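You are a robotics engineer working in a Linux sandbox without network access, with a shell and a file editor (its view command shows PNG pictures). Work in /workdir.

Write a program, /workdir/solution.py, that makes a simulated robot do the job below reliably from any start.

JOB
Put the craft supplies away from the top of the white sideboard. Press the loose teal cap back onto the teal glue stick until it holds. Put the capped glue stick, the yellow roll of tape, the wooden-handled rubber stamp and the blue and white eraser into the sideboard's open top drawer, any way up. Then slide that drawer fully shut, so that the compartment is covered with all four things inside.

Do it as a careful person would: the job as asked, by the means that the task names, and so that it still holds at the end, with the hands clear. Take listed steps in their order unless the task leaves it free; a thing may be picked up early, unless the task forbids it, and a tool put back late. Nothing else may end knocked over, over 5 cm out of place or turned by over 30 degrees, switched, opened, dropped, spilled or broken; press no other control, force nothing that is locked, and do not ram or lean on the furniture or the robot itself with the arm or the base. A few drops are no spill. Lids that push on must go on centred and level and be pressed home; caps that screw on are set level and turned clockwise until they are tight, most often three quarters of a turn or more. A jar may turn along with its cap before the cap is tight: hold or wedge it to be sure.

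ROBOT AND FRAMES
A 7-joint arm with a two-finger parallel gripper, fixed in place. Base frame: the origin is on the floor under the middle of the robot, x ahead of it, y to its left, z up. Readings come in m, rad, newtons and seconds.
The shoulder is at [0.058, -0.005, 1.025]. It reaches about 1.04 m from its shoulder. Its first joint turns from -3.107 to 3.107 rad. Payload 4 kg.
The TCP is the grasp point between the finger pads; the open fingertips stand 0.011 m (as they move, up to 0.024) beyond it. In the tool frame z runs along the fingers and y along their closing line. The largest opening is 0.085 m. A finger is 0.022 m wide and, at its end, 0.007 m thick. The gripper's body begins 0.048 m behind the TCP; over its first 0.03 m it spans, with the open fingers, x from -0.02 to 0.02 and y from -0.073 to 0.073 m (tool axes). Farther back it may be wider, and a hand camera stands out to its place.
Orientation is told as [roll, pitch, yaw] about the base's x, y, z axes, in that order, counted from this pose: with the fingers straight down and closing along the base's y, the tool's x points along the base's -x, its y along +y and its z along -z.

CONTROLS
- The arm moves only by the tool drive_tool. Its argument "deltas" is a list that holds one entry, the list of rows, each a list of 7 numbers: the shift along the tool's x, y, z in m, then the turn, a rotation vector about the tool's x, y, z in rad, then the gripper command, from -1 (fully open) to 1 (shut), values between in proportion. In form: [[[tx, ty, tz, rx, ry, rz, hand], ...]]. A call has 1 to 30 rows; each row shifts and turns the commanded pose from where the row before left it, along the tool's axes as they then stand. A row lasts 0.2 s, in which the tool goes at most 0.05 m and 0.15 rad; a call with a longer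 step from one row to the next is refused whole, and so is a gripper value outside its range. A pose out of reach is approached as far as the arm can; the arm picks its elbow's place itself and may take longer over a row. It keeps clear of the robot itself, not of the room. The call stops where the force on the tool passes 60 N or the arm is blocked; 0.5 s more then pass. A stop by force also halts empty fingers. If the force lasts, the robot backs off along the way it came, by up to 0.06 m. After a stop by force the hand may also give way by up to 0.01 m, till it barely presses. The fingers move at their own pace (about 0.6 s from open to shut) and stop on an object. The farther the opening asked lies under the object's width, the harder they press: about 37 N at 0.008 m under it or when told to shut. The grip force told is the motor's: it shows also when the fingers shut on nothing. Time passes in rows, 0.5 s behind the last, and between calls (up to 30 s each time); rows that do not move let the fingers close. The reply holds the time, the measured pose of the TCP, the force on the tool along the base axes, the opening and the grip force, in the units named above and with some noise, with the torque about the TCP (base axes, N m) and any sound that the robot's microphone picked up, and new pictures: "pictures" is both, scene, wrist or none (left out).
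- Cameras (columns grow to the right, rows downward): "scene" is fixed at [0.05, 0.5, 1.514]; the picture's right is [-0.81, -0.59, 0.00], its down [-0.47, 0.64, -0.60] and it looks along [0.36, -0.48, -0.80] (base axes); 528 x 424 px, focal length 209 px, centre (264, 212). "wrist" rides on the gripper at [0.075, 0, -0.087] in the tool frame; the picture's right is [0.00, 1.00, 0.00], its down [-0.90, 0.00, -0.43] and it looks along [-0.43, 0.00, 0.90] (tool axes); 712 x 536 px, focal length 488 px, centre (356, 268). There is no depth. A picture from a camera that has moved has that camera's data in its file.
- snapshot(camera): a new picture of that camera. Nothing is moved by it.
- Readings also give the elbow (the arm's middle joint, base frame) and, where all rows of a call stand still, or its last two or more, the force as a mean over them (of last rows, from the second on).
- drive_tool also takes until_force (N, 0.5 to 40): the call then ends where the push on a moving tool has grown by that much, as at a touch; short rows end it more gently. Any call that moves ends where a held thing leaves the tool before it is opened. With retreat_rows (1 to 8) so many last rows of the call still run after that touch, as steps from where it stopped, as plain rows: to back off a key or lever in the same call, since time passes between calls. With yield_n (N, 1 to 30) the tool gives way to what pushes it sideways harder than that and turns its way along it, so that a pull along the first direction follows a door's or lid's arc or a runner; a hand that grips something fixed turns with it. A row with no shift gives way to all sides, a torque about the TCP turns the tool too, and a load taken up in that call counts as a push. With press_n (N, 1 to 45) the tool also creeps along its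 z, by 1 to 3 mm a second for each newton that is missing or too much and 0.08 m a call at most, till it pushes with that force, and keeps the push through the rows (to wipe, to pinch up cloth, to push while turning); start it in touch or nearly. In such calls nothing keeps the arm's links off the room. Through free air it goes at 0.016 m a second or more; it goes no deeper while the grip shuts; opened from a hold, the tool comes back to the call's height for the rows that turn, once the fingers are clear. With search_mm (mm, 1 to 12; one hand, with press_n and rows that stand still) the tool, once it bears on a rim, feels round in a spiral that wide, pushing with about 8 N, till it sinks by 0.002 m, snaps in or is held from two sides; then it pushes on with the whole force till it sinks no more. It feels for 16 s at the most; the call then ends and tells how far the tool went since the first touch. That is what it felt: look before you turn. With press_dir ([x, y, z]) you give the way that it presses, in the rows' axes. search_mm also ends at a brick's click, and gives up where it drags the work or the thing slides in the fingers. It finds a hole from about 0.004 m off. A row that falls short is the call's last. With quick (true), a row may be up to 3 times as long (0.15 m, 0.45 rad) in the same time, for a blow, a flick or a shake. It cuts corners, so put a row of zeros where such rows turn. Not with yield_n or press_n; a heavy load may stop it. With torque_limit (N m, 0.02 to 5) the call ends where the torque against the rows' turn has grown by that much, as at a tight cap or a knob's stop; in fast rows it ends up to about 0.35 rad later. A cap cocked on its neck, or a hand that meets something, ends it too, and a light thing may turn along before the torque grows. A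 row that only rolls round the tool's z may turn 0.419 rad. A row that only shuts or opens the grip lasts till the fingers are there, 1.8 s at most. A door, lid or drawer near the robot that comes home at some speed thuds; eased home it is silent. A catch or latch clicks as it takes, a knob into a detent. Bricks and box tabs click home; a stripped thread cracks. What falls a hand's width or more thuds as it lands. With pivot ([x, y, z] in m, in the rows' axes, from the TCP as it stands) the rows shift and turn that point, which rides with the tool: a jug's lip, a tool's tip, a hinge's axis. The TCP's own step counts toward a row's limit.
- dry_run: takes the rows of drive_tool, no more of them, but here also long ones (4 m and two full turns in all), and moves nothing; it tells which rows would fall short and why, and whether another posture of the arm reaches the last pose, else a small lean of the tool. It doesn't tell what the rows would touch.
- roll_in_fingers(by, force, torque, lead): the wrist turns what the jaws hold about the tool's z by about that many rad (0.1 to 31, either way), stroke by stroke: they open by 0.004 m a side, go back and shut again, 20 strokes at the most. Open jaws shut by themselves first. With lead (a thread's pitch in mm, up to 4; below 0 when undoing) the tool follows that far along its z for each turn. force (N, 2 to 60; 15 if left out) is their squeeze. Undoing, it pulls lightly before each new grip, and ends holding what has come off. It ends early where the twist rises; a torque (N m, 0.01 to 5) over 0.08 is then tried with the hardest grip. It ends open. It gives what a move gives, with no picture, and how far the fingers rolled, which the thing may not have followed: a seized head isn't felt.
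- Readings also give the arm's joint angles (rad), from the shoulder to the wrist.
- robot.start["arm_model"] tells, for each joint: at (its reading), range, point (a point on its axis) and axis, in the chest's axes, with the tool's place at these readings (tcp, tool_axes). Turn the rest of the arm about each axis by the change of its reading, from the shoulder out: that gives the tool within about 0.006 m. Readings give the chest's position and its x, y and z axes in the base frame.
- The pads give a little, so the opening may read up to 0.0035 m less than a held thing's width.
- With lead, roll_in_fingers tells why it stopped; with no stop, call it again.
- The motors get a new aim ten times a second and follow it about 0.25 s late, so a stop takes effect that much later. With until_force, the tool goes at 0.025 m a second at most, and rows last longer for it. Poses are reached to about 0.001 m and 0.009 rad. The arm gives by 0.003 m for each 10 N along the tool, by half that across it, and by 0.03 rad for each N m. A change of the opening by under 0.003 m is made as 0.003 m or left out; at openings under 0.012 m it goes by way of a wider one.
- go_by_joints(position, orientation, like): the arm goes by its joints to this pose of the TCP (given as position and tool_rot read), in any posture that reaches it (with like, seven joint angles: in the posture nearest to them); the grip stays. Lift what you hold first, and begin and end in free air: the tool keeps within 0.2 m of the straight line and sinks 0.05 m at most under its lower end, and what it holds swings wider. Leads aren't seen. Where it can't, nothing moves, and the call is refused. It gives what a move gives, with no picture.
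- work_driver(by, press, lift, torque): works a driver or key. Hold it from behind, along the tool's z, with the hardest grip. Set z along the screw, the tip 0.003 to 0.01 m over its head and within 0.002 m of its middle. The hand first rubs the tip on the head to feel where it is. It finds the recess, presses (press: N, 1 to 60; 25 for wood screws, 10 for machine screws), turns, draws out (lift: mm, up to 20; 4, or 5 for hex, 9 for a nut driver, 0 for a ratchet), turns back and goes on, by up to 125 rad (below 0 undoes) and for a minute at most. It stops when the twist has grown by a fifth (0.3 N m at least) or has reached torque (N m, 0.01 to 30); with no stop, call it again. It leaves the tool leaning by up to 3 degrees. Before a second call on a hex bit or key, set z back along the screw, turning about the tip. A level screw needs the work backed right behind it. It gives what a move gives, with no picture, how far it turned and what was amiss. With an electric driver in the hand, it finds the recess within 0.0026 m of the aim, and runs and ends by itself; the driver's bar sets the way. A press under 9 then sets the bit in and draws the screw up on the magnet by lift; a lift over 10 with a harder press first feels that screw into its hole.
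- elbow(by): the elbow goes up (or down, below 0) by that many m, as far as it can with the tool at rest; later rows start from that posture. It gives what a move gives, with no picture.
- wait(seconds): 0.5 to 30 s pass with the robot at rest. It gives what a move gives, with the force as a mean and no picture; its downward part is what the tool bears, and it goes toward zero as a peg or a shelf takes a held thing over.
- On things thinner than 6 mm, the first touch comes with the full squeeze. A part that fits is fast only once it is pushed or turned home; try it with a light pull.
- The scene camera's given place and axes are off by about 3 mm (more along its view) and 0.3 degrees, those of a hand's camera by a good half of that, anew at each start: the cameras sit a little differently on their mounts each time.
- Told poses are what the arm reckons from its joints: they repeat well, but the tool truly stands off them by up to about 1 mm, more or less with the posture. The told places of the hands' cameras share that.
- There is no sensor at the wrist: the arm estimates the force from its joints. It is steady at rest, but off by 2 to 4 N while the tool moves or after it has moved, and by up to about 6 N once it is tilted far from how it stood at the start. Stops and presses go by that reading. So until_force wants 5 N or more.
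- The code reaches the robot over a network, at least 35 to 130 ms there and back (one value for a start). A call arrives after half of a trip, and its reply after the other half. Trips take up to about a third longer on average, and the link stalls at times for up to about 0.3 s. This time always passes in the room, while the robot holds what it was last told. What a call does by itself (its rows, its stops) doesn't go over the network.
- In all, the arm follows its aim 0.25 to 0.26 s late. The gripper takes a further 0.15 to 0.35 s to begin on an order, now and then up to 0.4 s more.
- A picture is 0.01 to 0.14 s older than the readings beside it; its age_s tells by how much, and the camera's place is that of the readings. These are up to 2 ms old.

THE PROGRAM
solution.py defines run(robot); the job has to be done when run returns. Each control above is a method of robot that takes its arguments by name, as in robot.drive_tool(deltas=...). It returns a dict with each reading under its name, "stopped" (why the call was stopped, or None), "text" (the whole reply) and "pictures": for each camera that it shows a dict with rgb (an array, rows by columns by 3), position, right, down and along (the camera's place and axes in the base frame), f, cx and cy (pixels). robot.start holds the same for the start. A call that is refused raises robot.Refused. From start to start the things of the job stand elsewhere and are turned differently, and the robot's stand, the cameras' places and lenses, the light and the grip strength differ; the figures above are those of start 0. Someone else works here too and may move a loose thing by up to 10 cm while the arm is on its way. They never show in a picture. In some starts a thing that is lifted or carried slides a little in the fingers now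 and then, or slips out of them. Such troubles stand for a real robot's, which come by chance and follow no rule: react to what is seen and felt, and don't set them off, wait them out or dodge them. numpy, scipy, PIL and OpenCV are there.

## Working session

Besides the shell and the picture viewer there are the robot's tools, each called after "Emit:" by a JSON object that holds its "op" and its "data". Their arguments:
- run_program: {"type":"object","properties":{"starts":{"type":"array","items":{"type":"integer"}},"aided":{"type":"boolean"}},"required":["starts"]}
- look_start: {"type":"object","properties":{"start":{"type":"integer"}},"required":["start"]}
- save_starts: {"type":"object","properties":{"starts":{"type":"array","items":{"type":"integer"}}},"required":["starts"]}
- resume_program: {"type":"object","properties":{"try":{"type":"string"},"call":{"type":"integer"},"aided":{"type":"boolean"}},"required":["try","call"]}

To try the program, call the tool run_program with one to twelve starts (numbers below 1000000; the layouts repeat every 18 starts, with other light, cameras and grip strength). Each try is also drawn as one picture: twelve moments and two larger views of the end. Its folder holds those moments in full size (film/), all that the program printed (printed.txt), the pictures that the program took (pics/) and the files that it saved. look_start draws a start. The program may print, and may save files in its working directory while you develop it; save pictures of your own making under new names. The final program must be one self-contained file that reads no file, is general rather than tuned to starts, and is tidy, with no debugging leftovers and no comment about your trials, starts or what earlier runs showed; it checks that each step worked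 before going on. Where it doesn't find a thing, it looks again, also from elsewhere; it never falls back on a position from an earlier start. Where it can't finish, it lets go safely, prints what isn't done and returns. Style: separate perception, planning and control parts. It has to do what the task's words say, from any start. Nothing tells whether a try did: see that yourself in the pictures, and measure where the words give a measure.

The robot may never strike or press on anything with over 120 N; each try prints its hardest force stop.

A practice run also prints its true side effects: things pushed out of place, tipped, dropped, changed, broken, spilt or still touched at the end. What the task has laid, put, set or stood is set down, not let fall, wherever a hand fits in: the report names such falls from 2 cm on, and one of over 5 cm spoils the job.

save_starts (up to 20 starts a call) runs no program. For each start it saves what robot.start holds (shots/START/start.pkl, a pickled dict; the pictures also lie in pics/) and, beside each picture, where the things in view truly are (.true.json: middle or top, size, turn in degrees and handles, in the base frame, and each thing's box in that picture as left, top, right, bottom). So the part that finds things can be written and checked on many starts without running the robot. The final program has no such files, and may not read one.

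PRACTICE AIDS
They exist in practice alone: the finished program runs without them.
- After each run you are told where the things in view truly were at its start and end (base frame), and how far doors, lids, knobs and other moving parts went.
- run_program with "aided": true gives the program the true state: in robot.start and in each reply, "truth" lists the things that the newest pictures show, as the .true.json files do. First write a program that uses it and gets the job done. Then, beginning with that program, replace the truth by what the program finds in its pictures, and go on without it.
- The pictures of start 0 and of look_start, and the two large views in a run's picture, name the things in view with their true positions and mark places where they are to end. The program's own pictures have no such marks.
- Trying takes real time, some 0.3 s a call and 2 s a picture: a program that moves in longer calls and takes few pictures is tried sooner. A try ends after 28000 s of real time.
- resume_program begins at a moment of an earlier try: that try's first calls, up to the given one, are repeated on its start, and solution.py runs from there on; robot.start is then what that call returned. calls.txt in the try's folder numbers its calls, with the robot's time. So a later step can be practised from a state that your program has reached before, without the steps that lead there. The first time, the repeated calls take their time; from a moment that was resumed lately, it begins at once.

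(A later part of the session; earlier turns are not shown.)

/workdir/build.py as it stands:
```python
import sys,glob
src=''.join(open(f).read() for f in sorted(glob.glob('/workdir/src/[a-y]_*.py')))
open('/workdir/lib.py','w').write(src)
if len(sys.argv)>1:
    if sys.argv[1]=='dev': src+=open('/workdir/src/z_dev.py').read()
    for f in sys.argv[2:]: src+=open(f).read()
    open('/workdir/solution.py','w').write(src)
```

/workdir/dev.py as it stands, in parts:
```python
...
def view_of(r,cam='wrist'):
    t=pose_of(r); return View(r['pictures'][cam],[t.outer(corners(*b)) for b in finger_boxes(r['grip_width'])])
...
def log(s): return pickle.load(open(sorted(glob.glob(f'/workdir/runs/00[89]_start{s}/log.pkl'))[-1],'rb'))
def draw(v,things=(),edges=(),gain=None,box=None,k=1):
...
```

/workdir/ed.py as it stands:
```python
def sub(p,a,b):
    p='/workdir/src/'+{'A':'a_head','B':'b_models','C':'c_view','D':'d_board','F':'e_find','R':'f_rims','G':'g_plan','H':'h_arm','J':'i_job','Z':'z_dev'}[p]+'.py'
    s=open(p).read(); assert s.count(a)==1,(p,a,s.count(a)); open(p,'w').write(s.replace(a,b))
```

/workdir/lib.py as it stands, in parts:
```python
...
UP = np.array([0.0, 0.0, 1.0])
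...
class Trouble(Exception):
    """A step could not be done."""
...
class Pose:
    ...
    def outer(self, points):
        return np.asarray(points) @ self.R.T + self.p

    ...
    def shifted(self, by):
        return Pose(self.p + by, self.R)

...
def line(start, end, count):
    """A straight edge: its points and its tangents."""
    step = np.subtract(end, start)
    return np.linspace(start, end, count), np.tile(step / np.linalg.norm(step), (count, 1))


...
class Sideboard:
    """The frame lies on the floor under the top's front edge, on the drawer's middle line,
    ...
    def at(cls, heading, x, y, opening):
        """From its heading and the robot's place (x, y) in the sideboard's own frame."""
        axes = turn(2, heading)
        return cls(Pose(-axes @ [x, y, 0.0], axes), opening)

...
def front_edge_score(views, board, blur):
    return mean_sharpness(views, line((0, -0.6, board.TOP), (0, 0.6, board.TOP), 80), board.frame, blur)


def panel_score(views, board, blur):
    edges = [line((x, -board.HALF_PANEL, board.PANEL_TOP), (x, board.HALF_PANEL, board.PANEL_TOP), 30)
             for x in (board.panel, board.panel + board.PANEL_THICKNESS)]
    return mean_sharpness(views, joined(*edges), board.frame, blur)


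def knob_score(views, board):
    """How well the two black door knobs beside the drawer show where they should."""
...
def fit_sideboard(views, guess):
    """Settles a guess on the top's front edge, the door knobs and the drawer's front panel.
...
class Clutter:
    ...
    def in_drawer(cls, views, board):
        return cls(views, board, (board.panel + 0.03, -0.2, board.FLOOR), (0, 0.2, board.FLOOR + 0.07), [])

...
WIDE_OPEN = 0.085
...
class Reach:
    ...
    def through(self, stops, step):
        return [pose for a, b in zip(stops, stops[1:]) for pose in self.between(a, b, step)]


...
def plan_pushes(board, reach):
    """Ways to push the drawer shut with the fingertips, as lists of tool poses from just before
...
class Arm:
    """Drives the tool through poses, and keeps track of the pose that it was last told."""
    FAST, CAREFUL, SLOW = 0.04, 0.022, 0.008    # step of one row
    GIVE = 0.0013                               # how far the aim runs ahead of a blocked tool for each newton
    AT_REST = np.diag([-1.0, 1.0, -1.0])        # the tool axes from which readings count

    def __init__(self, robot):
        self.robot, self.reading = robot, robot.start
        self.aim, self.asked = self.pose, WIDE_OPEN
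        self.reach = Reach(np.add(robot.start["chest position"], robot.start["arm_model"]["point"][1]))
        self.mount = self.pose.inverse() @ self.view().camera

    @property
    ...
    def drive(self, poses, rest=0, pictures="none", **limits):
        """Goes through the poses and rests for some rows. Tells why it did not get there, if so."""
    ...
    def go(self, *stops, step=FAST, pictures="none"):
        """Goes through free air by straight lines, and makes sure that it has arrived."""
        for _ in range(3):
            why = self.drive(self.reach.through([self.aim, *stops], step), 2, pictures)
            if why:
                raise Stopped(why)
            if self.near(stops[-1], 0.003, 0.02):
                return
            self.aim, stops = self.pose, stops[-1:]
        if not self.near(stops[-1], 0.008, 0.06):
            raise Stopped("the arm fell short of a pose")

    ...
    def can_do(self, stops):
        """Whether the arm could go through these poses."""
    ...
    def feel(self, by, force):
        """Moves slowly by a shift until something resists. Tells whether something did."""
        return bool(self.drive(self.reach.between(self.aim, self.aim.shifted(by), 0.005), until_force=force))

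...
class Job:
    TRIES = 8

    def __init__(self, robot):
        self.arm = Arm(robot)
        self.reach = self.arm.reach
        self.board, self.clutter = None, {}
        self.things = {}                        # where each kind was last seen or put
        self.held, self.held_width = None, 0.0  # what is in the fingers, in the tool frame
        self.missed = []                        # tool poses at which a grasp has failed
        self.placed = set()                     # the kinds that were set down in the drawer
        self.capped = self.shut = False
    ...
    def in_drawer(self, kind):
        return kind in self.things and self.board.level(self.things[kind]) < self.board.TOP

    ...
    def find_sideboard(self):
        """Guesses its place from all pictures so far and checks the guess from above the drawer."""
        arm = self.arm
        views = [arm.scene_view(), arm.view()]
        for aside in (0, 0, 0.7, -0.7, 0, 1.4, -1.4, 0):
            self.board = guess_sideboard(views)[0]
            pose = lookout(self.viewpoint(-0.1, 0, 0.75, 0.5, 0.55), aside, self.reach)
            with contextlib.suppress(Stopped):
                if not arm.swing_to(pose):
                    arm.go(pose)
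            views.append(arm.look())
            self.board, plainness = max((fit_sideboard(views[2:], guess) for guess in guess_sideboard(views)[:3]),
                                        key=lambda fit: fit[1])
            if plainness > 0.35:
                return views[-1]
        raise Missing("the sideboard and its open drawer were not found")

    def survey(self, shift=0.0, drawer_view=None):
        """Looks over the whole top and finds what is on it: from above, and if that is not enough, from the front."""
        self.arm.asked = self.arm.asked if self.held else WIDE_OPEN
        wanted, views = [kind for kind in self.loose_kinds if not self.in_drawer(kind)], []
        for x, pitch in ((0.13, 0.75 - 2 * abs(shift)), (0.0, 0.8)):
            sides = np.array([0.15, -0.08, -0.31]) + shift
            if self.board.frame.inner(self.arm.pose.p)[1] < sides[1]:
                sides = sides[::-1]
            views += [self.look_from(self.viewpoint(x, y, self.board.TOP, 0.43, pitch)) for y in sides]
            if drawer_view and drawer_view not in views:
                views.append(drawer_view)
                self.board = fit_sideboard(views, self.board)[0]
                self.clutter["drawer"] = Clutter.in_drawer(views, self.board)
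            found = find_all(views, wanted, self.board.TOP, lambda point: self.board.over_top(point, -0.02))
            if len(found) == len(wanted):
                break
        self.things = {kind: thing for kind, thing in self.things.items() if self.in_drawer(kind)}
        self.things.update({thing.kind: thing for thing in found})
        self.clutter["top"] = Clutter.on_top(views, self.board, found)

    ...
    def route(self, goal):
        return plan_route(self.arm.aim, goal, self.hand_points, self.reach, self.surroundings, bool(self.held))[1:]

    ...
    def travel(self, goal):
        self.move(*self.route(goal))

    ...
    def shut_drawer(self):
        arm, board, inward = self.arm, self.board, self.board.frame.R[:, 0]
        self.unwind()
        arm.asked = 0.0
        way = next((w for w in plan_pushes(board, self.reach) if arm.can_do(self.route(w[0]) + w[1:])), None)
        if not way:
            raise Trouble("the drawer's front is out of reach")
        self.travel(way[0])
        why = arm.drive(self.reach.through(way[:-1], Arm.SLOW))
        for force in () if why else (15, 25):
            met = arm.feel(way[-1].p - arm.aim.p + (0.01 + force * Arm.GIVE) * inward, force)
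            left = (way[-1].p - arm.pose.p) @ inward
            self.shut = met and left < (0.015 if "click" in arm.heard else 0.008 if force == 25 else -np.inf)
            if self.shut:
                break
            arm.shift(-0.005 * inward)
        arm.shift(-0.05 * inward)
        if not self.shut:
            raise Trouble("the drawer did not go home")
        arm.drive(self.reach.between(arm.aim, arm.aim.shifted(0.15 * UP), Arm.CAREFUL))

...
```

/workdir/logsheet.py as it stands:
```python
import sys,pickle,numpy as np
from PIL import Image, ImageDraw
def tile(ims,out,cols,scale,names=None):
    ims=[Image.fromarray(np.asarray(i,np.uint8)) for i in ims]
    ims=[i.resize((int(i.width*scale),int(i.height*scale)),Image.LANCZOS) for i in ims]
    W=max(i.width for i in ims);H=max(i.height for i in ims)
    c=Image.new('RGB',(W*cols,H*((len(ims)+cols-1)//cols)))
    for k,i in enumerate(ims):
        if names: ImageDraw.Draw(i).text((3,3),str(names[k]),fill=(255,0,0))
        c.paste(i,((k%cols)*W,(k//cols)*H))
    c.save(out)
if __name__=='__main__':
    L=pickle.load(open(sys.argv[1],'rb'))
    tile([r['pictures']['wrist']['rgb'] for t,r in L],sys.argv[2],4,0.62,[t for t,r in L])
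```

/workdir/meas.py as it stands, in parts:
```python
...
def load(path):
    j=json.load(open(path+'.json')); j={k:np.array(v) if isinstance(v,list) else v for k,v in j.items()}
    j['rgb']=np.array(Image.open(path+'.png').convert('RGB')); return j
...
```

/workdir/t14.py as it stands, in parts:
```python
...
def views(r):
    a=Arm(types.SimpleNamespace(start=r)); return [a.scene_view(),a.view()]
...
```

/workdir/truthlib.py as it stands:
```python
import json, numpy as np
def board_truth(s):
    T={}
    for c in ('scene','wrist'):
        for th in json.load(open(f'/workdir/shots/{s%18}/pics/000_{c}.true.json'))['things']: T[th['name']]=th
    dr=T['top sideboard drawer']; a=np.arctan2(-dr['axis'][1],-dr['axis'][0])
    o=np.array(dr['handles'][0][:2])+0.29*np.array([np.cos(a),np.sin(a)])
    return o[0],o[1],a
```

```bash
cd /workdir && grep -n "STOP: *stopped\|passed its limit" runs/039_start55/trace.txt | head -3 | cut -c1-200; n=$(grep -n "passed its limit" runs/039_start55/trace.txt | head -1 | cut -d: -f1); sed -n "$((n-28)),$((n+45))p" runs/039_start55/trace.txt | cut -c1-250
```

```text
254:  #88 11 t245.9 p[0.1153, 0.4196, 0.802] w0.0 F[-0.1, -0.1, 3.2] q[1.7, 0.6, 0.2, 2.1, 0.1, 0.4, -0.8] STOP: the force on the tool passed its limit at 60 N (the readings are from  g21.2 
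255:  TEXT stops so far: 1, the hardest at 60 N | stopped in row 10: the force on the tool passed its limit at 60 N (the readings are from after the stop); the commanded pose is now the measured one
256:!shut_drawer Stopped stopped in row 10: the force on the tool passed its limit at 60 N (the readings are from after the stop); the commanded pose is now the measured one
=match [0.7461 0.9995]
  #76 11 t198.1 p[0.5963, 0.6626, 0.8242] w0.0853 F[1.1, -0.3, 1.0] q[0.8, 1.2, 0.2, 0.8, -0.7, 0.7, 0.8] until_force=8   g0.1 
  #77 5 t200.3 p[0.597, 0.6628, 0.825] w0.0621 F[0.16, 0.22, -0.54] q[0.8, 1.2, 0.2, 0.8, -0.7, 0.7, 0.8]   g30.8 
>set_down _ [[[0.2745, 0.4392, 0.576] 0.1094] [[0.2569, 0.4569, 0.576] 0.09625] ..] [0 -0.15 ..]
=plan_set_downs [<[0.134, 0.6158, 0.6029] [2.36, 0.5, 0.0]> <[0.1163, 0.6335, 0.6029] [2.36, 0.5, 0.0]> ..]
=can_do True
  #79 30 t224.7 p[0.1332, 0.6138, 0.6937] w0.0621 F[0.9, -1.1, -1.0] q[1.1, 1.1, -0.3, 1.5, -0.5, 0.4, 1.6]   g30.9 
  #80 5 t226.3 p[0.1325, 0.6139, 0.6328] w0.0621 F[0.5, -0.48, -0.66] q[1.0, 1.2, -0.3, 1.5, -0.5, 0.3, 1.7]   g30.8 
>lower _ 0.6029
  #81 9 t228.6 p[0.1327, 0.6156, 0.6042] w0.0621 F[0.9, 0.1, 0.4] q[1.0, 1.3, -0.3, 1.4, -0.5, 0.3, 1.7] until_force=6 STOP: the force on the tool changed by as much as was asked; the commanded   g31.1 
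>let_go _
  #82 5 t230.7 p[0.1326, 0.6145, 0.604] w0.0829 F[0.81, -0.49, -1.01] q[1.0, 1.3, -0.3, 1.4, -0.5, 0.3, 1.7]   g0.1 
  #83 6 t232.5 p[0.1321, 0.6136, 0.6437] w0.0829 F[1.7, -0.6, -0.6] q[1.0, 1.2, -0.3, 1.5, -0.5, 0.3, 1.7]   g0.0 
  #84 10 t235.0 p[0.1328, 0.6138, 0.91] w0.0829 F[1.36, -0.42, -0.07] q[1.1, 0.7, -0.2, 1.4, -0.4, 0.8, 1.4]   g0.1 
>check_drawer _
>inspect_drawer _
  #85 14 t239.8 p[0.1302, 0.5898, 0.9246] w0.0829 F[0.78, -0.29, -0.91] q[1.7, 0.5, 0.2, 1.7, 0.1, 0.5, -0.5]   g0.0 PIC18
  TRUTH glue stick [0.149, 0.601, 0.617] -> [0.127, 0.525, 0.588] tilt 90
  TRUTH washi tape roll [0.436, 0.687, 0.807] -> [0.188, 0.561, 0.583] tilt 0
  TRUTH eraser [0.599, 0.667, 0.806] -> [0.131, 0.616, 0.581] tilt 0
  TRUTH glue stick cap [0.337, 0.58, 0.823] -> [0.145, 0.493, 0.588] tilt 90
  #86 8 t242.0 p[0.2257, 0.477, 0.9159] w0.0829 F[0.24, -0.29, -0.25] q[1.7, 0.4, 0.4, 2.1, 0.3, 0.1, -0.6]   g0.0 PIC19
=find <glue stick [0.1306, 0.5206, 0.589] up0.00 L0.70>
=find <tape [0.1891, 0.5604, 0.5835] up1.00 L0.80>
=find <stamp [0.2573, 0.525, 0.615] up1.00 L0.90>
=find <eraser [0.1314, 0.6138, 0.582] up1.00 L0.73>
>shut_drawer _
=can_do True
  #88 11 t245.9 p[0.1153, 0.4196, 0.802] w0.0 F[-0.1, -0.1, 3.2] q[1.7, 0.6, 0.2, 2.1, 0.1, 0.4, -0.8] STOP: the force on the tool passed its limit at 60 N (the readings are from  g21.2 
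  TEXT stops so far: 1, the hardest at 60 N | stopped in row 10: the force on the tool passed its limit at 60 N (the readings are from after the stop); the commanded pose is now the measured one
!shut_drawer Stopped stopped in row 10: the force on the tool passed its limit at 60 N (the readings are from after the stop); the commanded pose is now the measured one
>let_go _
  #89 5 t248.7 p[0.1162, 0.4194, 0.8023] w0.02 F[-0.05, 1.04, 0.29] q[1.7, 0.6, 0.2, 2.1, 0.1, 0.4, -0.8]   g0.2 
  TEXT stops so far: 1, the hardest at 60 N
  #90 6 t250.5 p[0.1153, 0.4197, 0.8413] w0.02 F[-0.3, 0.0, -1.2] q[1.7, 0.5, 0.2, 2.0, 0.1, 0.5, -0.8]   g0.1 
  TEXT stops so far: 1, the hardest at 60 N
  #91 5 t252.0 p[0.1147, 0.4195, 0.9095] w0.02 F[1.16, 0.18, -0.75] q[1.7, 0.3, 0.2, 2.0, 0.1, 0.7, -0.8]   g0.1 
  TEXT stops so far: 1, the hardest at 60 N
  #92 11 t254.8 p[0.2023, 0.4966, 1.1336] w0.02 F[0.05, 0.59, 0.24] q[1.5, 0.4, 0.2, 1.1, 0.0, 1.5, -0.5]   g0.0 
  TEXT stops so far: 1, the hardest at 60 N
  #93 go_by_joints t258.6 p[0.2036, 0.499, 1.1338] w0.02 F[0.7, -1.6, -1.0] q[0.8, 0.2, -0.5, 1.6, -0.2, 1.0, 0.6] position=[0.20397556542362172, 0.4989838039305683, 1.1336270262044714] orientation=[-1.1102230246251565e-16, 0.5500000000000003, -1.474
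  TEXT stops so far: 1, the hardest at 60 N
>shut_drawer _
=can_do True
  #95 17 t263.2 p[0.1185, 0.423, 0.8021] w0.0 F[0.0, 0.2, 2.1] q[1.5, 0.6, -0.1, 2.1, 0.5, 0.4, -1.2] STOP: the force on the tool passed its limit at 70 N (the readings are from  g21.0 
  TEXT stops so far: 2, the hardest at 70 N | stopped in row 16: the force on the tool passed its limit at 70 N (the readings are from after the stop); the commanded pose is now the measured one
!shut_drawer Stopped stopped in row 16: the force on the tool passed its limit at 70 N (the readings are from after the stop); the commanded pose is now the measured one
>let_go _
  #96 5 t265.2 p[0.1183, 0.4224, 0.8043] w0.02 F[0.76, 0.3, -1.21] q[1.5, 0.6, -0.1, 2.1, 0.5, 0.4, -1.2]   g0.1 
  TEXT stops so far: 2, the hardest at 70 N
  #97 6 t267.0 p[0.1186, 0.4223, 0.8436] w0.02 F[-0.1, 0.8, -1.8] q[1.4, 0.5, -0.1, 2.0, 0.4, 0.5, -1.1]   g0.2 
  TEXT stops so far: 2, the hardest at 70 N
  #98 5 t268.5 p[0.1189, 0.4222, 0.912] w0.02 F[0.49, 0.13, -0.64] q[1.4, 0.3, -0.2, 2.0, 0.3, 0.7, -1.0]   g0.0 
  TEXT stops so far: 2, the hardest at 70 N
  #99 11 t271.3 p[0.2042, 0.4972, 1.1357] w0.02 F[0.73, 0.8, -0.17] q[1.2, 0.4, -0.2, 1.2, 0.2, 1.5, -0.7]   g0.1 
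  TEXT stops so far: 2, the hardest at 70 N
  #100 go_by_joints t275.6 p[0.2045, 0.4987, 1.1335] w0.02 F[0.5, -0.1, -0.5] q[0.7, 0.2, -0.5, 1.5, -0.2, 1.0, 0.6] position=[0.20397556542362172, 0.4989838039305683, 1.1336270262044714] orientation=[-1.1102230246251565e-16, 0.5500000000000003, -1.4
  TEXT stops so far: 2, the hardest at 70 N
>shut_drawer _
=can_do True
  #102 17 t280.2 p[0.1172, 0.4252, 0.802] w0.0 F[-0.2, -2.7, 4.2] q[1.5, 0.6, -0.0, 2.1, 0.5, 0.4, -1.2] STOP: the force on the tool passed its limit at 75 N (the readings are from  g21.4 
  TEXT stops so far: 3, the hardest at 75 N | stopped in row 16: the force on the tool passed its limit at 75 N (the readings are from after the stop); the commanded pose is now the measured one
!shut_drawer Stopped stopped in row 16: the force on the tool passed its limit at 75 N (the readings are from after the stop); the commanded pose is now the measured one
>let_go _
  #103 5 t282.1 p[0.1177, 0.4261, 0.8035] w0.02 F[-0.27, -0.13, 0.56] q[1.5, 0.6, -0.0, 2.1, 0.5, 0.4, -1.2]   g0.1 
  TEXT stops so far: 3, the hardest at 75 N
  #104 6 t283.9 p[0.1172, 0.425, 0.8438] w0.02 F[0.7, -1.1, -1.1] q[1.5, 0.5, -0.1, 2.0, 0.4, 0.5, -1.1]   g0.2 
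  TEXT stops so far: 3, the hardest at 75 N
  #105 5 t285.4 p[0.1171, 0.4247, 0.911] w0.02 F[0.62, -0.41, -0.68] q[1.4, 0.3, -0.2, 2.0, 0.3, 0.7, -1.0]   g0.2 
  TEXT stops so far: 3, the hardest at 75 N
  #106 11 t288.3 p[0.2032, 0.4968, 1.1359] w0.02 F[0.4, 0.14, -0.44] q[1.2, 0.4, -0.2, 1.2, 0.2, 1.4, -0.6]   g0.1 
  TEXT stops so far: 3, the hardest at 75 N
  #107 3 t289.4 p[0.2038, 0.4995, 1.1328] w0.02 F[0.09, 0.53, -0.6] q[1.2, 0.4, -0.2, 1.2, 0.2, 1.4, -0.6]   g0.1 
  TEXT stops so far: 3, the hardest at 75 N
```

View /workdir/runs/039_start55/film.png

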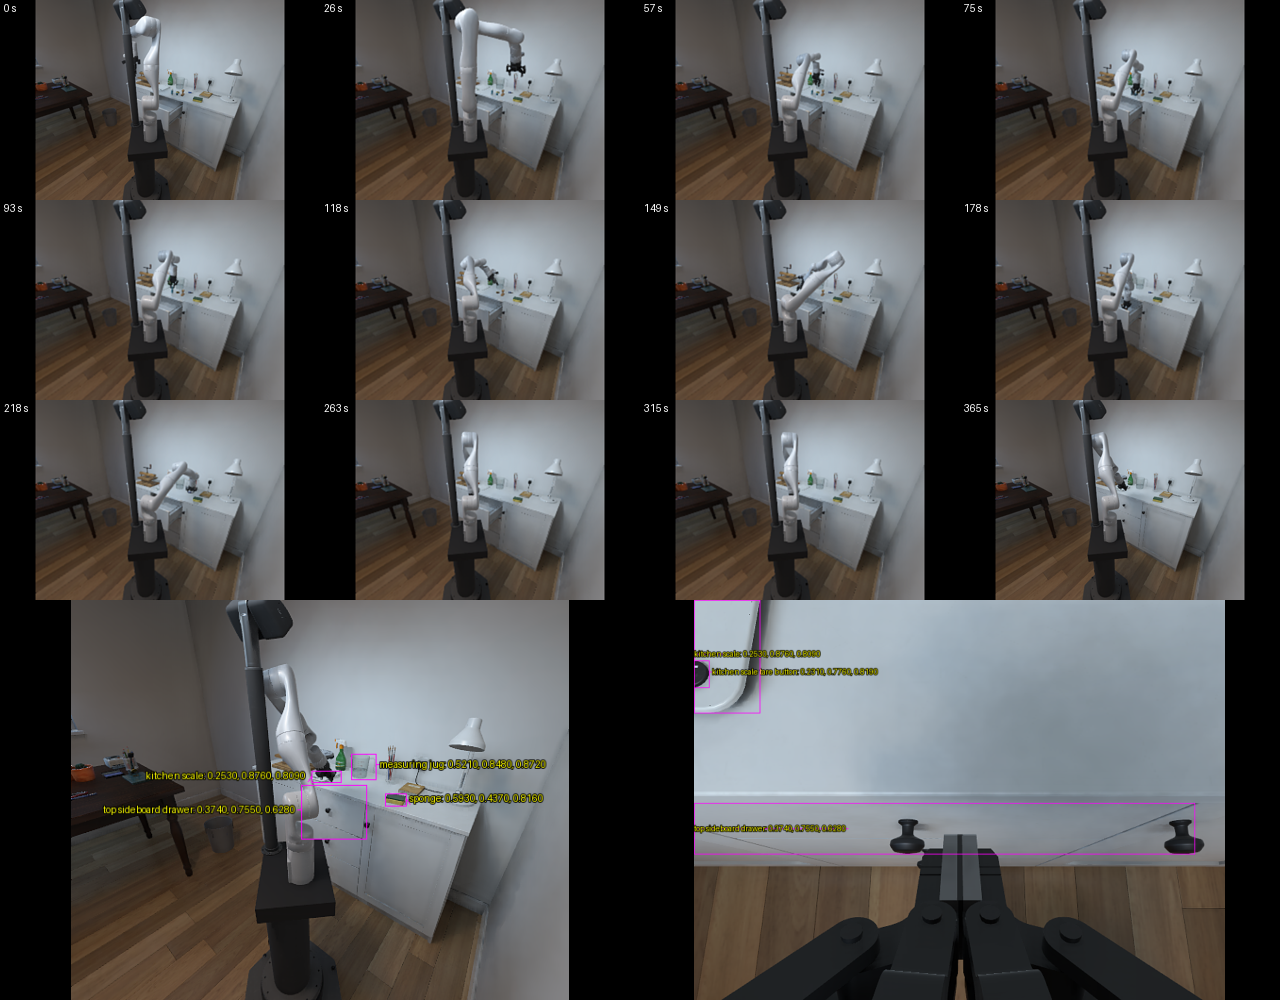

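```bash
cd /workdir && head -22 runs/039_start55/trace.txt | cut -c1-200; tail -22 runs/039_start55/trace.txt | grep -v TEXT | cut -c1-200; echo; for d in runs/03[269]_start*; do awk '/^>survey/{f=1} f&&/=fit_sideboard/{print FILENAME, $0; exit}' $d/trace.txt; done | cut -c1-120
```

```text
>run _
>find_sideboard _
  #1 go_by_joints t3.3 p[0.2073, 0.5099, 1.1337] w0.0853 F[-0.8, -1.2, -0.3] q[0.9, 0.2, -0.3, 1.5, -0.3, 1.0, 0.6] position=[0.20691685162654722, 0.5095786181623005, 1.1336270262044714] orientation=[
  #2 1 t4.0 p[0.2071, 0.5099, 1.1339] w0.0853 F[-0.63, -1.19, -0.3] q[0.9, 0.2, -0.3, 1.5, -0.3, 1.0, 0.6]   g0.1 PIC1
=fit_sideboard [<board [0.787, -0.637, -0.267, 0.279]> 0.3063]
=fit_sideboard [<board [0.785, -0.632, -0.266, 0.274]> 0.3465]
=fit_sideboard [<board [0.785, -0.632, -0.266, 0.275]> 0.3462]
  #3 go_by_joints t8.4 p[0.2212, 0.5044, 1.1338] w0.0853 F[-0.8, -0.3, 0.1] q[0.7, 0.2, -0.5, 1.5, -0.2, 1.0, 0.5] position=[0.22123550287872584, 0.5045410709360449, 1.1336270262044714] orientation=[0
  #4 1 t9.2 p[0.2209, 0.5044, 1.134] w0.0853 F[-0.8, -0.3, 0.17] q[0.7, 0.2, -0.5, 1.5, -0.2, 1.0, 0.5]   g0.0 PIC2
=fit_sideboard [<board [0.786, -0.633, -0.264, 0.275]> 0.3468]
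=fit_sideboard [<board [0.785, -0.633, -0.264, 0.275]> 0.3465]
=fit_sideboard [<board [0.785, -0.633, -0.264, 0.275]> 0.346]
  #5 go_by_joints t16.6 p[0.1857, 0.4329, 1.1337] w0.0853 F[1.0, -1.5, -1.4] q[0.2, 0.4, -1.1, 1.5, -0.2, 1.3, 1.2] position=[0.18557447288106432, 0.43270118343773684, 1.1336270262044714] orientation=
  #6 1 t17.4 p[0.1856, 0.4329, 1.1338] w0.0853 F[1.2, -1.44, -1.13] q[0.2, 0.4, -1.1, 1.5, -0.2, 1.3, 1.2]   g0.1 PIC3
=fit_sideboard [<board [0.787, -0.637, -0.266, 0.279]> 0.3209]
=fit_sideboard [<board [0.787, -0.637, -0.266, 0.279]> 0.3211]
=fit_sideboard [<board [0.781, -0.633, -0.269, 0.277]> 0.3253]
  #7 go_by_joints t26.0 p[0.4442, 0.2416, 1.1338] w0.0853 F[0.1, 0.4, 0.2] q[-0.1, 0.0, -0.5, 1.7, -0.4, 1.0, 0.7] position=[0.444279451186513, 0.24158457618605783, 1.1336270262044714] orientation=[0.
  #8 1 t26.8 p[0.4441, 0.242, 1.1338] w0.0853 F[0.05, 0.29, 0.43] q[-0.1, 0.0, -0.5, 1.7, -0.4, 1.0, 0.7]   g0.1 PIC4
=fit_sideboard [<board [0.786, -0.637, -0.266, 0.279]> 0.575]
=fit_sideboard [<board [0.786, -0.637, -0.266, 0.279]> 0.5749]
=fit_sideboard [<board [0.786, -0.637, -0.266, 0.279]> 0.5748]
  #125 5 t336.0 p[0.1179, 0.4268, 0.7981] w0.02 F[-1.22, -0.16, 2.55] q[1.5, 0.6, -0.0, 2.1, 0.5, 0.3, -1.2]   g0.2 
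  #126 6 t337.8 p[0.1188, 0.4268, 0.8381] w0.02 F[-0.6, -0.2, -1.2] q[1.5, 0.5, -0.1, 2.1, 0.4, 0.5, -1.2]   g0.0 
  #127 5 t339.4 p[0.1182, 0.4261, 0.9098] w0.02 F[-0.29, -0.35, -0.27] q[1.4, 0.3, -0.2, 2.0, 0.3, 0.7, -1.0]   g0.1 
  #128 11 t342.2 p[0.204, 0.498, 1.1336] w0.02 F[0.58, -0.07, -0.03] q[1.2, 0.4, -0.2, 1.2, 0.2, 1.4, -0.6]   g0.0 
  #129 go_by_joints t346.4 p[0.2039, 0.4985, 1.1336] w0.02 F[-0.2, -0.5, -1.0] q[0.8, 0.2, -0.4, 1.5, -0.2, 1.0, 0.6] position=[0.20397556542362172, 0.4989838039305683, 1.1336270262044714] orientation
>shut_drawer _
=can_do True
  #131 17 t351.0 p[0.1145, 0.4239, 0.7579] w0.0 F[0.57, 0.85, -1.08] q[1.6, 0.7, 0.0, 2.1, 0.5, 0.2, -1.2]   g24.6 
  #132 30 t357.6 p[0.2674, 0.5764, 0.7532] w0.0 F[-3.9, -4.1, 0.0] q[1.9, 1.0, 0.7, 1.9, 0.5, -0.2, -1.3]   g20.9 
  #133 12 t359.9 p[0.2882, 0.5973, 0.7541] w0.0 F[-1.8, -1.5, 1.3] q[1.8, 1.0, 0.7, 1.8, 0.5, -0.2, -1.3] until_force=15 STOP: the force on the tool changed by as much as was asked; the commanded  HEA
  #134 7 t361.9 p[0.2533, 0.5617, 0.7537] w0.0 F[1.5, -0.2, -0.6] q[1.9, 1.0, 0.7, 2.0, 0.4, -0.2, -1.3]   g24.5 
  #135 7 t364.7 p[0.2536, 0.5613, 0.9034] w0.0 F[0.1, 0.5, -0.7] q[1.8, 0.6, 0.5, 1.9, 0.8, 0.2, -1.4]   g24.6 

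runs/032_start19/trace.txt =fit_sideboard [<board [0.785, -0.636, -0.272, 0.28]> 0.5373]
runs/032_start27/trace.txt =fit_sideboard [<board [-0.004, -0.635, -0.172, 0.281]> 0.6319]
runs/032_start28/trace.txt =fit_sideboard [<board [1.573, -0.639, 0.127, 0.279]> 0.6493]
runs/032_start29/trace.txt =fit_sideboard [<board [-0.002, -0.638, 0.177, 0.28]> 0.662]
runs/032_start30/trace.txt =fit_sideboard [<board [-0.783, -0.639, 0.182, 0.279]> 0.635]
runs/032_start31/trace.txt =fit_sideboard [<board [0.784, -0.638, 0.128, 0.28]> 0.6735]
runs/032_start32/trace.txt =fit_sideboard [<board [-0.001, -0.635, -0.272, 0.28]> 0.6278]
runs/032_start33/trace.txt =fit_sideboard [<board [-1.568, -0.591, -0.32, 0.28]> 0.6404]
runs/032_start34/trace.txt =fit_sideboard [<board [-0.001, -0.637, -0.069, 0.28]> 0.6386]
runs/032_start35/trace.txt =fit_sideboard [<board [-1.571, -0.636, -0.266, 0.28]> 0.6324]
runs/036_start36/trace.txt =fit_sideboard [<board [0.001, -0.636, -0.269, 0.281]> 0.6274]
runs/036_start37/trace.txt =fit_sideboard [<board [0.779, -0.637, -0.269, 0.279]> 0.5483]
runs/036_start38/trace.txt =fit_sideboard [<board [0.002, -0.636, -0.273, 0.28]> 0.6691]
runs/036_start39/trace.txt =fit_sideboard [<board [-0.001, -0.588, -0.418, 0.28]> 0.6341]
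runs/036_start40/trace.txt =fit_sideboard [<board [-0.787, -0.587, -0.32, 0.28]> 0.6305]
runs/036_start41/trace.txt =fit_sideboard [<board [0.783, -0.589, -0.218, 0.281]> 0.4914]
runs/036_start42/trace.txt =fit_sideboard [<board [0.785, -0.589, -0.219, 0.279]> 0.4876]
runs/036_start43/trace.txt =fit_sideboard [<board [0.781, -0.637, 0.032, 0.28]> 0.6272]
runs/036_start44/trace.txt =fit_sideboard [<board [0.003, -0.638, -0.07, 0.28]> 0.667]
runs/036_start45/trace.txt =fit_sideboard [<board [-0.0, -0.638, -0.172, 0.28]> 0.5717]
runs/036_start46/trace.txt =fit_sideboard [<board [1.574, -0.639, 0.131, 0.278]> 0.6423]
runs/036_start47/trace.txt =fit_sideboard [<board [-0.0, -0.639, 0.179, 0.28]> 0.6576]
runs/039_start107/trace.txt =fit_sideboard [<board [-1.568, -0.639, -0.271, 0.279]> 0.5852]
runs/039_start53/trace.txt =fit_sideboard [<board [-1.571, -0.636, -0.265, 0.28]> 0.6128]
runs/039_start55/trace.txt =fit_sideboard [<board [0.783, -0.637, -0.267, 0.235]> 0.2569]
runs/039_start71/trace.txt =fit_sideboard [<board [-1.571, -0.637, -0.27, 0.279]> 0.6594]
```

```bash
cd /workdir && cat > t55.py <<'EOF'
from dev import *
L=pickle.load(open('runs/039_start55/log.pkl','rb'))
V=[view_of(r) for _,r in L[1:8]]
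b=Sideboard.at(0.786,-0.637,-0.266,0.279)
for name,vs in (('first',V[:1]),('last',V[3:4]),('survey',V[4:7]),('survey+last',V[3:7]),('all',V)):
    print(name,'front',round(front_edge_score(vs,b,1.5),2),'knob',round(knob_score(vs,b),2),'panel',[round(panel_score(vs,Sideboard(b.frame,o),1.5),2) for o in (0.2,0.235,0.26,0.279,0.3)], [(np.round(x.numbers,3).tolist(),round(p,2)) for x,p in [fit_sideboard(vs,b)]])
ims=[cv2.resize(draw(v,edges=[b.frame.outer(line((x,-b.HALF_PANEL,b.PANEL_TOP),(x,b.HALF_PANEL,b.PANEL_TOP),30)[0]) for x in (b.panel,b.panel+.018)]),None,fx=.6,fy=.6,interpolation=cv2.INTER_AREA) for v in V]
cv2.imwrite('v/a.png',np.vstack([np.hstack([ims[0],ims[2],ims[3]]),np.hstack(ims[4:7])])[...,::-1])
EOF
python t55.py
```

```text
first front 0.55 knob 0.31 panel [0.41, 0.56, 0.72, 0.83, 0.46] [([0.786, -0.637, -0.266, 0.279], np.float64(0.31))]
last front 0.58 knob 0.25 panel [0.43, 0.54, 0.4, 0.31, 0.0] [([0.784, -0.637, -0.267, 0.234], np.float64(0.26))]
survey front 0.75 knob 0.09 panel [0.04, 0.0, 0.0, 0.0, 0.0] [([0.784, -0.638, -0.345, 0.181], np.float64(0.11))]
survey+last front 0.74 knob 0.31 panel [0.42, 0.54, 0.4, 0.31, 0.0] [([0.783, -0.637, -0.268, 0.235], np.float64(0.26))]
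all front 0.73 knob 0.57 panel [0.43, 0.57, 0.73, 0.89, 0.51] [([0.785, -0.637, -0.266, 0.279], np.float64(0.57))]
```

View /workdir/v/a.png

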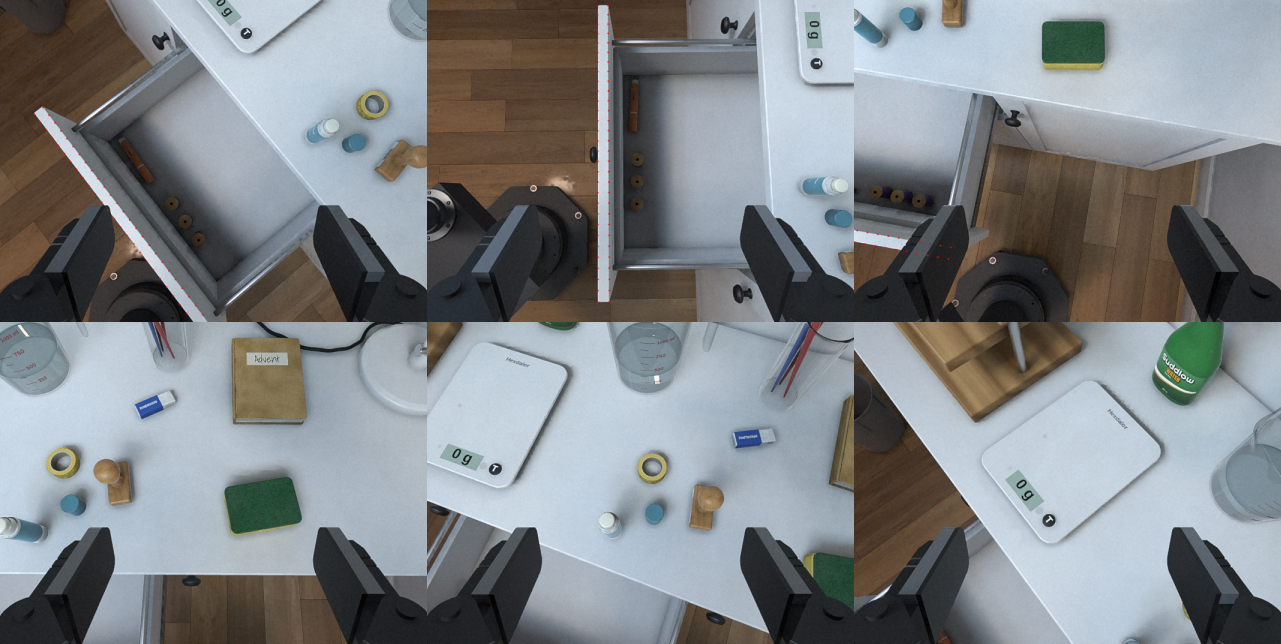

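```bash
cd /workdir && cat > e4.py <<'EOF'
from ed import sub
sub('J','''    TRIES = 8
''','''    TRIES = 8
    PLAIN_ENOUGH = 0.35     # how plainly the sideboard has to show
''')
sub('J','''        """Guesses its place from all pictures so far and checks the guess from above the drawer."""''',
'''        """Guesses its place from all pictures so far and checks the guess from above the drawer.
        Gives the views from there."""''')
sub('J','''            if plainness > 0.35:
                return views[-1]
''','''            if plainness > self.PLAIN_ENOUGH:
                return views[2:]
''')
sub('J','''    def survey(self, shift=0.0, drawer_view=None):''','''    def survey(self, shift=0.0, drawer_views=()):''')
sub('J','''if not self.in_drawer(kind)], []
''','''if not self.in_drawer(kind)], list(drawer_views)
''')
sub('J','''            if drawer_view and drawer_view not in views:
                views.append(drawer_view)
                self.board = fit_sideboard(views, self.board)[0]
''','''            if drawer_views:
                board, plainness = fit_sideboard(views, self.board)
                self.board = board if plainness > self.PLAIN_ENOUGH else self.board
''')
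sub('J','''        way = next((w for w in plan_pushes(board, self.reach) if arm.can_do(self.route(w[0]) + w[1:])), None)
        if not way:
            raise Trouble("the drawer's front is out of reach")
        self.travel(way[0])
''','''        above = 0.07 * UP
        way = next((w for w in plan_pushes(board, self.reach) if arm.can_do(self.route(w[0].shifted(above)) + w)), None)
        if not way:
            raise Trouble("the drawer's front is out of reach")
        self.travel(way[0].shifted(above))
        if arm.feel(-above, 12):
            board.opening += 0.02
            raise Trouble("the drawer stands out farther than it seemed")
''')
sub('H','''    FAST, CAREFUL, SLOW = 0.04, 0.022, 0.008    # step of one row
''','''    FAST, CAREFUL, SLOW = 0.04, 0.022, 0.008    # step of one row
    AFTER_BUMP = 0.012                          # the longest step once the arm has run into something
''')
sub('H','''        self.aim, self.asked = self.pose, WIDE_OPEN
''','''        self.aim, self.asked, self.longest_step = self.pose, WIDE_OPEN, self.FAST
''')
sub('H','''            why = self.drive(self.reach.through([self.aim, *stops], step), 2, pictures)
            if why:
''','''            why = self.drive(self.reach.through([self.aim, *stops], min(step, self.longest_step)), 2, pictures)
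            if why:
                self.longest_step = self.AFTER_BUMP if "force" in why else self.longest_step
''')
EOF
python e4.py && python build.py dev && awk 'length>120' lib.py; grep -n "drawer_view\|survey" src/i_job.py x_*.py
cat > x_open.py <<'EOF'
_sd=Job.check_drawer
def _cd(self):
    _sd(self); self.board.opening-=0.03
Job.check_drawer=_cd
EOF
python build.py dev x_open.py
```

```text
src/i_job.py:72:    def survey(self, shift=0.0, drawer_views=()):
src/i_job.py:75:        wanted, views = [kind for kind in self.loose_kinds if not self.in_drawer(kind)], list(drawer_views)
src/i_job.py:81:            if drawer_views:
src/i_job.py:107:        looks = [(self.survey, 0.0), (self.inspect_drawer, 0.0), (self.survey, 0.12), (self.survey, -0.1),
src/i_job.py:462:            self.persist(self.survey, 0.0, self.find_sideboard())
```

Emit:
{"op": "run_program", "data": {"starts": [55,59], "aided": true}}

```text
start 55: the program ran to its end; ended at 325 s after 115 calls; force stops 0; side effects: none; picture: runs/040_start55/film.png
truly, at the start (base frame, m): glue stick middle [0.349, 0.629, 0.842], turned -129.0 degrees; top sideboard drawer inside top [0.219, 0.601, 0.576], turned -45.0 degrees; rubber stamp middle [0.475, 0.604, 0.839], turned -125.0 degrees; eraser middle [0.599, 0.667, 0.806], turned -18.0 degrees; top sideboard drawer middle [0.176, 0.557, 0.628], slid to 0.28 (shut 0.0, open 0.348)
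truly, at the end (base frame, m): top sideboard drawer middle [0.374, 0.755, 0.628], slid to -0.0 (shut 0.0, open 0.348); sponge middle [0.593, 0.437, 0.816]; kitchen scale middle [0.253, 0.876, 0.809], turned -45.0 degrees; measuring jug middle [0.521, 0.848, 0.872], turned -15.0 degrees; tall glass middle [0.677, 0.718, 0.875], turned 45.0 degrees
truly, parts that move: top sideboard drawer slides from 0 (shut) to 348 (open) mm: 280 at the start, -0 to 280 on the way, -0 at the end; kitchen scale tare button slides from 0 (shut) to 2 (open) mm: -0 at the start, -0 to -0 on the way, -0 at the end; Advent journal cover turns from 0 (shut) to 175 (open) degrees: -0 at the start, -0 to -0 on the way, -0 at the end; middle sideboard drawer slides from 0 (shut) to 348 (open) mm: 0 at the start, 0 to 0 on the way, 0 at the end; left sideboard door turns from 0 (shut) to 108 (open) degrees: 0 at the start, 0 to 0 on the way, 0 at the end
Trying again: the open glue stick is not where it was.
Trying again: stopped in row 3: the arm was blocked (arm near the robot's body); the commanded pose is now the measured one.
Trying again: the drawer stands out farther than it seemed.
All done.

start 59: the program ran to its end; ended at 318 s after 124 calls; force stops 0; side effects: none; picture: runs/040_start59/film.png
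truly, at the start (base frame, m): glue stick middle [0.382, 0.624, 0.842], turned 138.0 degrees; washi tape roll middle [0.434, 0.604, 0.807], turned -31.0 degrees; rubber stamp middle [0.477, 0.472, 0.839], turned -92.0 degrees; eraser middle [0.436, 0.682, 0.806], turned -56.0 degrees; top sideboard drawer middle [0.176, 0.487, 0.628], slid to 0.28 (shut 0.0, open 0.348); sponge middle [0.593, 0.366, 0.816]; glue stick cap middle [0.39, 0.572, 0.812], turned 45.0 degrees
truly, at the end (base frame, m): top sideboard drawer middle [0.374, 0.685, 0.628], slid to -0.0 (shut 0.0, open 0.348); kitchen scale tare button middle [0.211, 0.725, 0.819], slid to -0.0 (shut 0.0, open 0.002); kitchen scale middle [0.233, 0.825, 0.809], turned -45.0 degrees; measuring jug middle [0.501, 0.797, 0.872], turned -15.0 degrees; sponge middle [0.593, 0.366, 0.816]
truly, parts that move: top sideboard drawer slides from 0 (shut) to 348 (open) mm: 280 at the start, -0 to 280 on the way, -0 at the end; kitchen scale tare button slides from 0 (shut) to 2 (open) mm: -0 at the start, -0 to -0 on the way, -0 at the end; book press crank turns from 0 (shut) to 2520 (open) degrees: 0.1 at the start, 0.1 to 0.1 on the way, 0.1 at the end; Advent journal cover turns from 0 (shut) to 175 (open) degrees: -0 at the start, -0 to -0 on the way, -0 at the end; middle sideboard drawer slides from 0 (shut) to 348 (open) mm: 0 at the start, 0 to 0 on the way, 0 at the end
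Trying again: the eraser slipped out of the fingers.
Trying again: the fingers did not close on the eraser as they should.
Trying again: the drawer stands out farther than it seemed.
All done.
```

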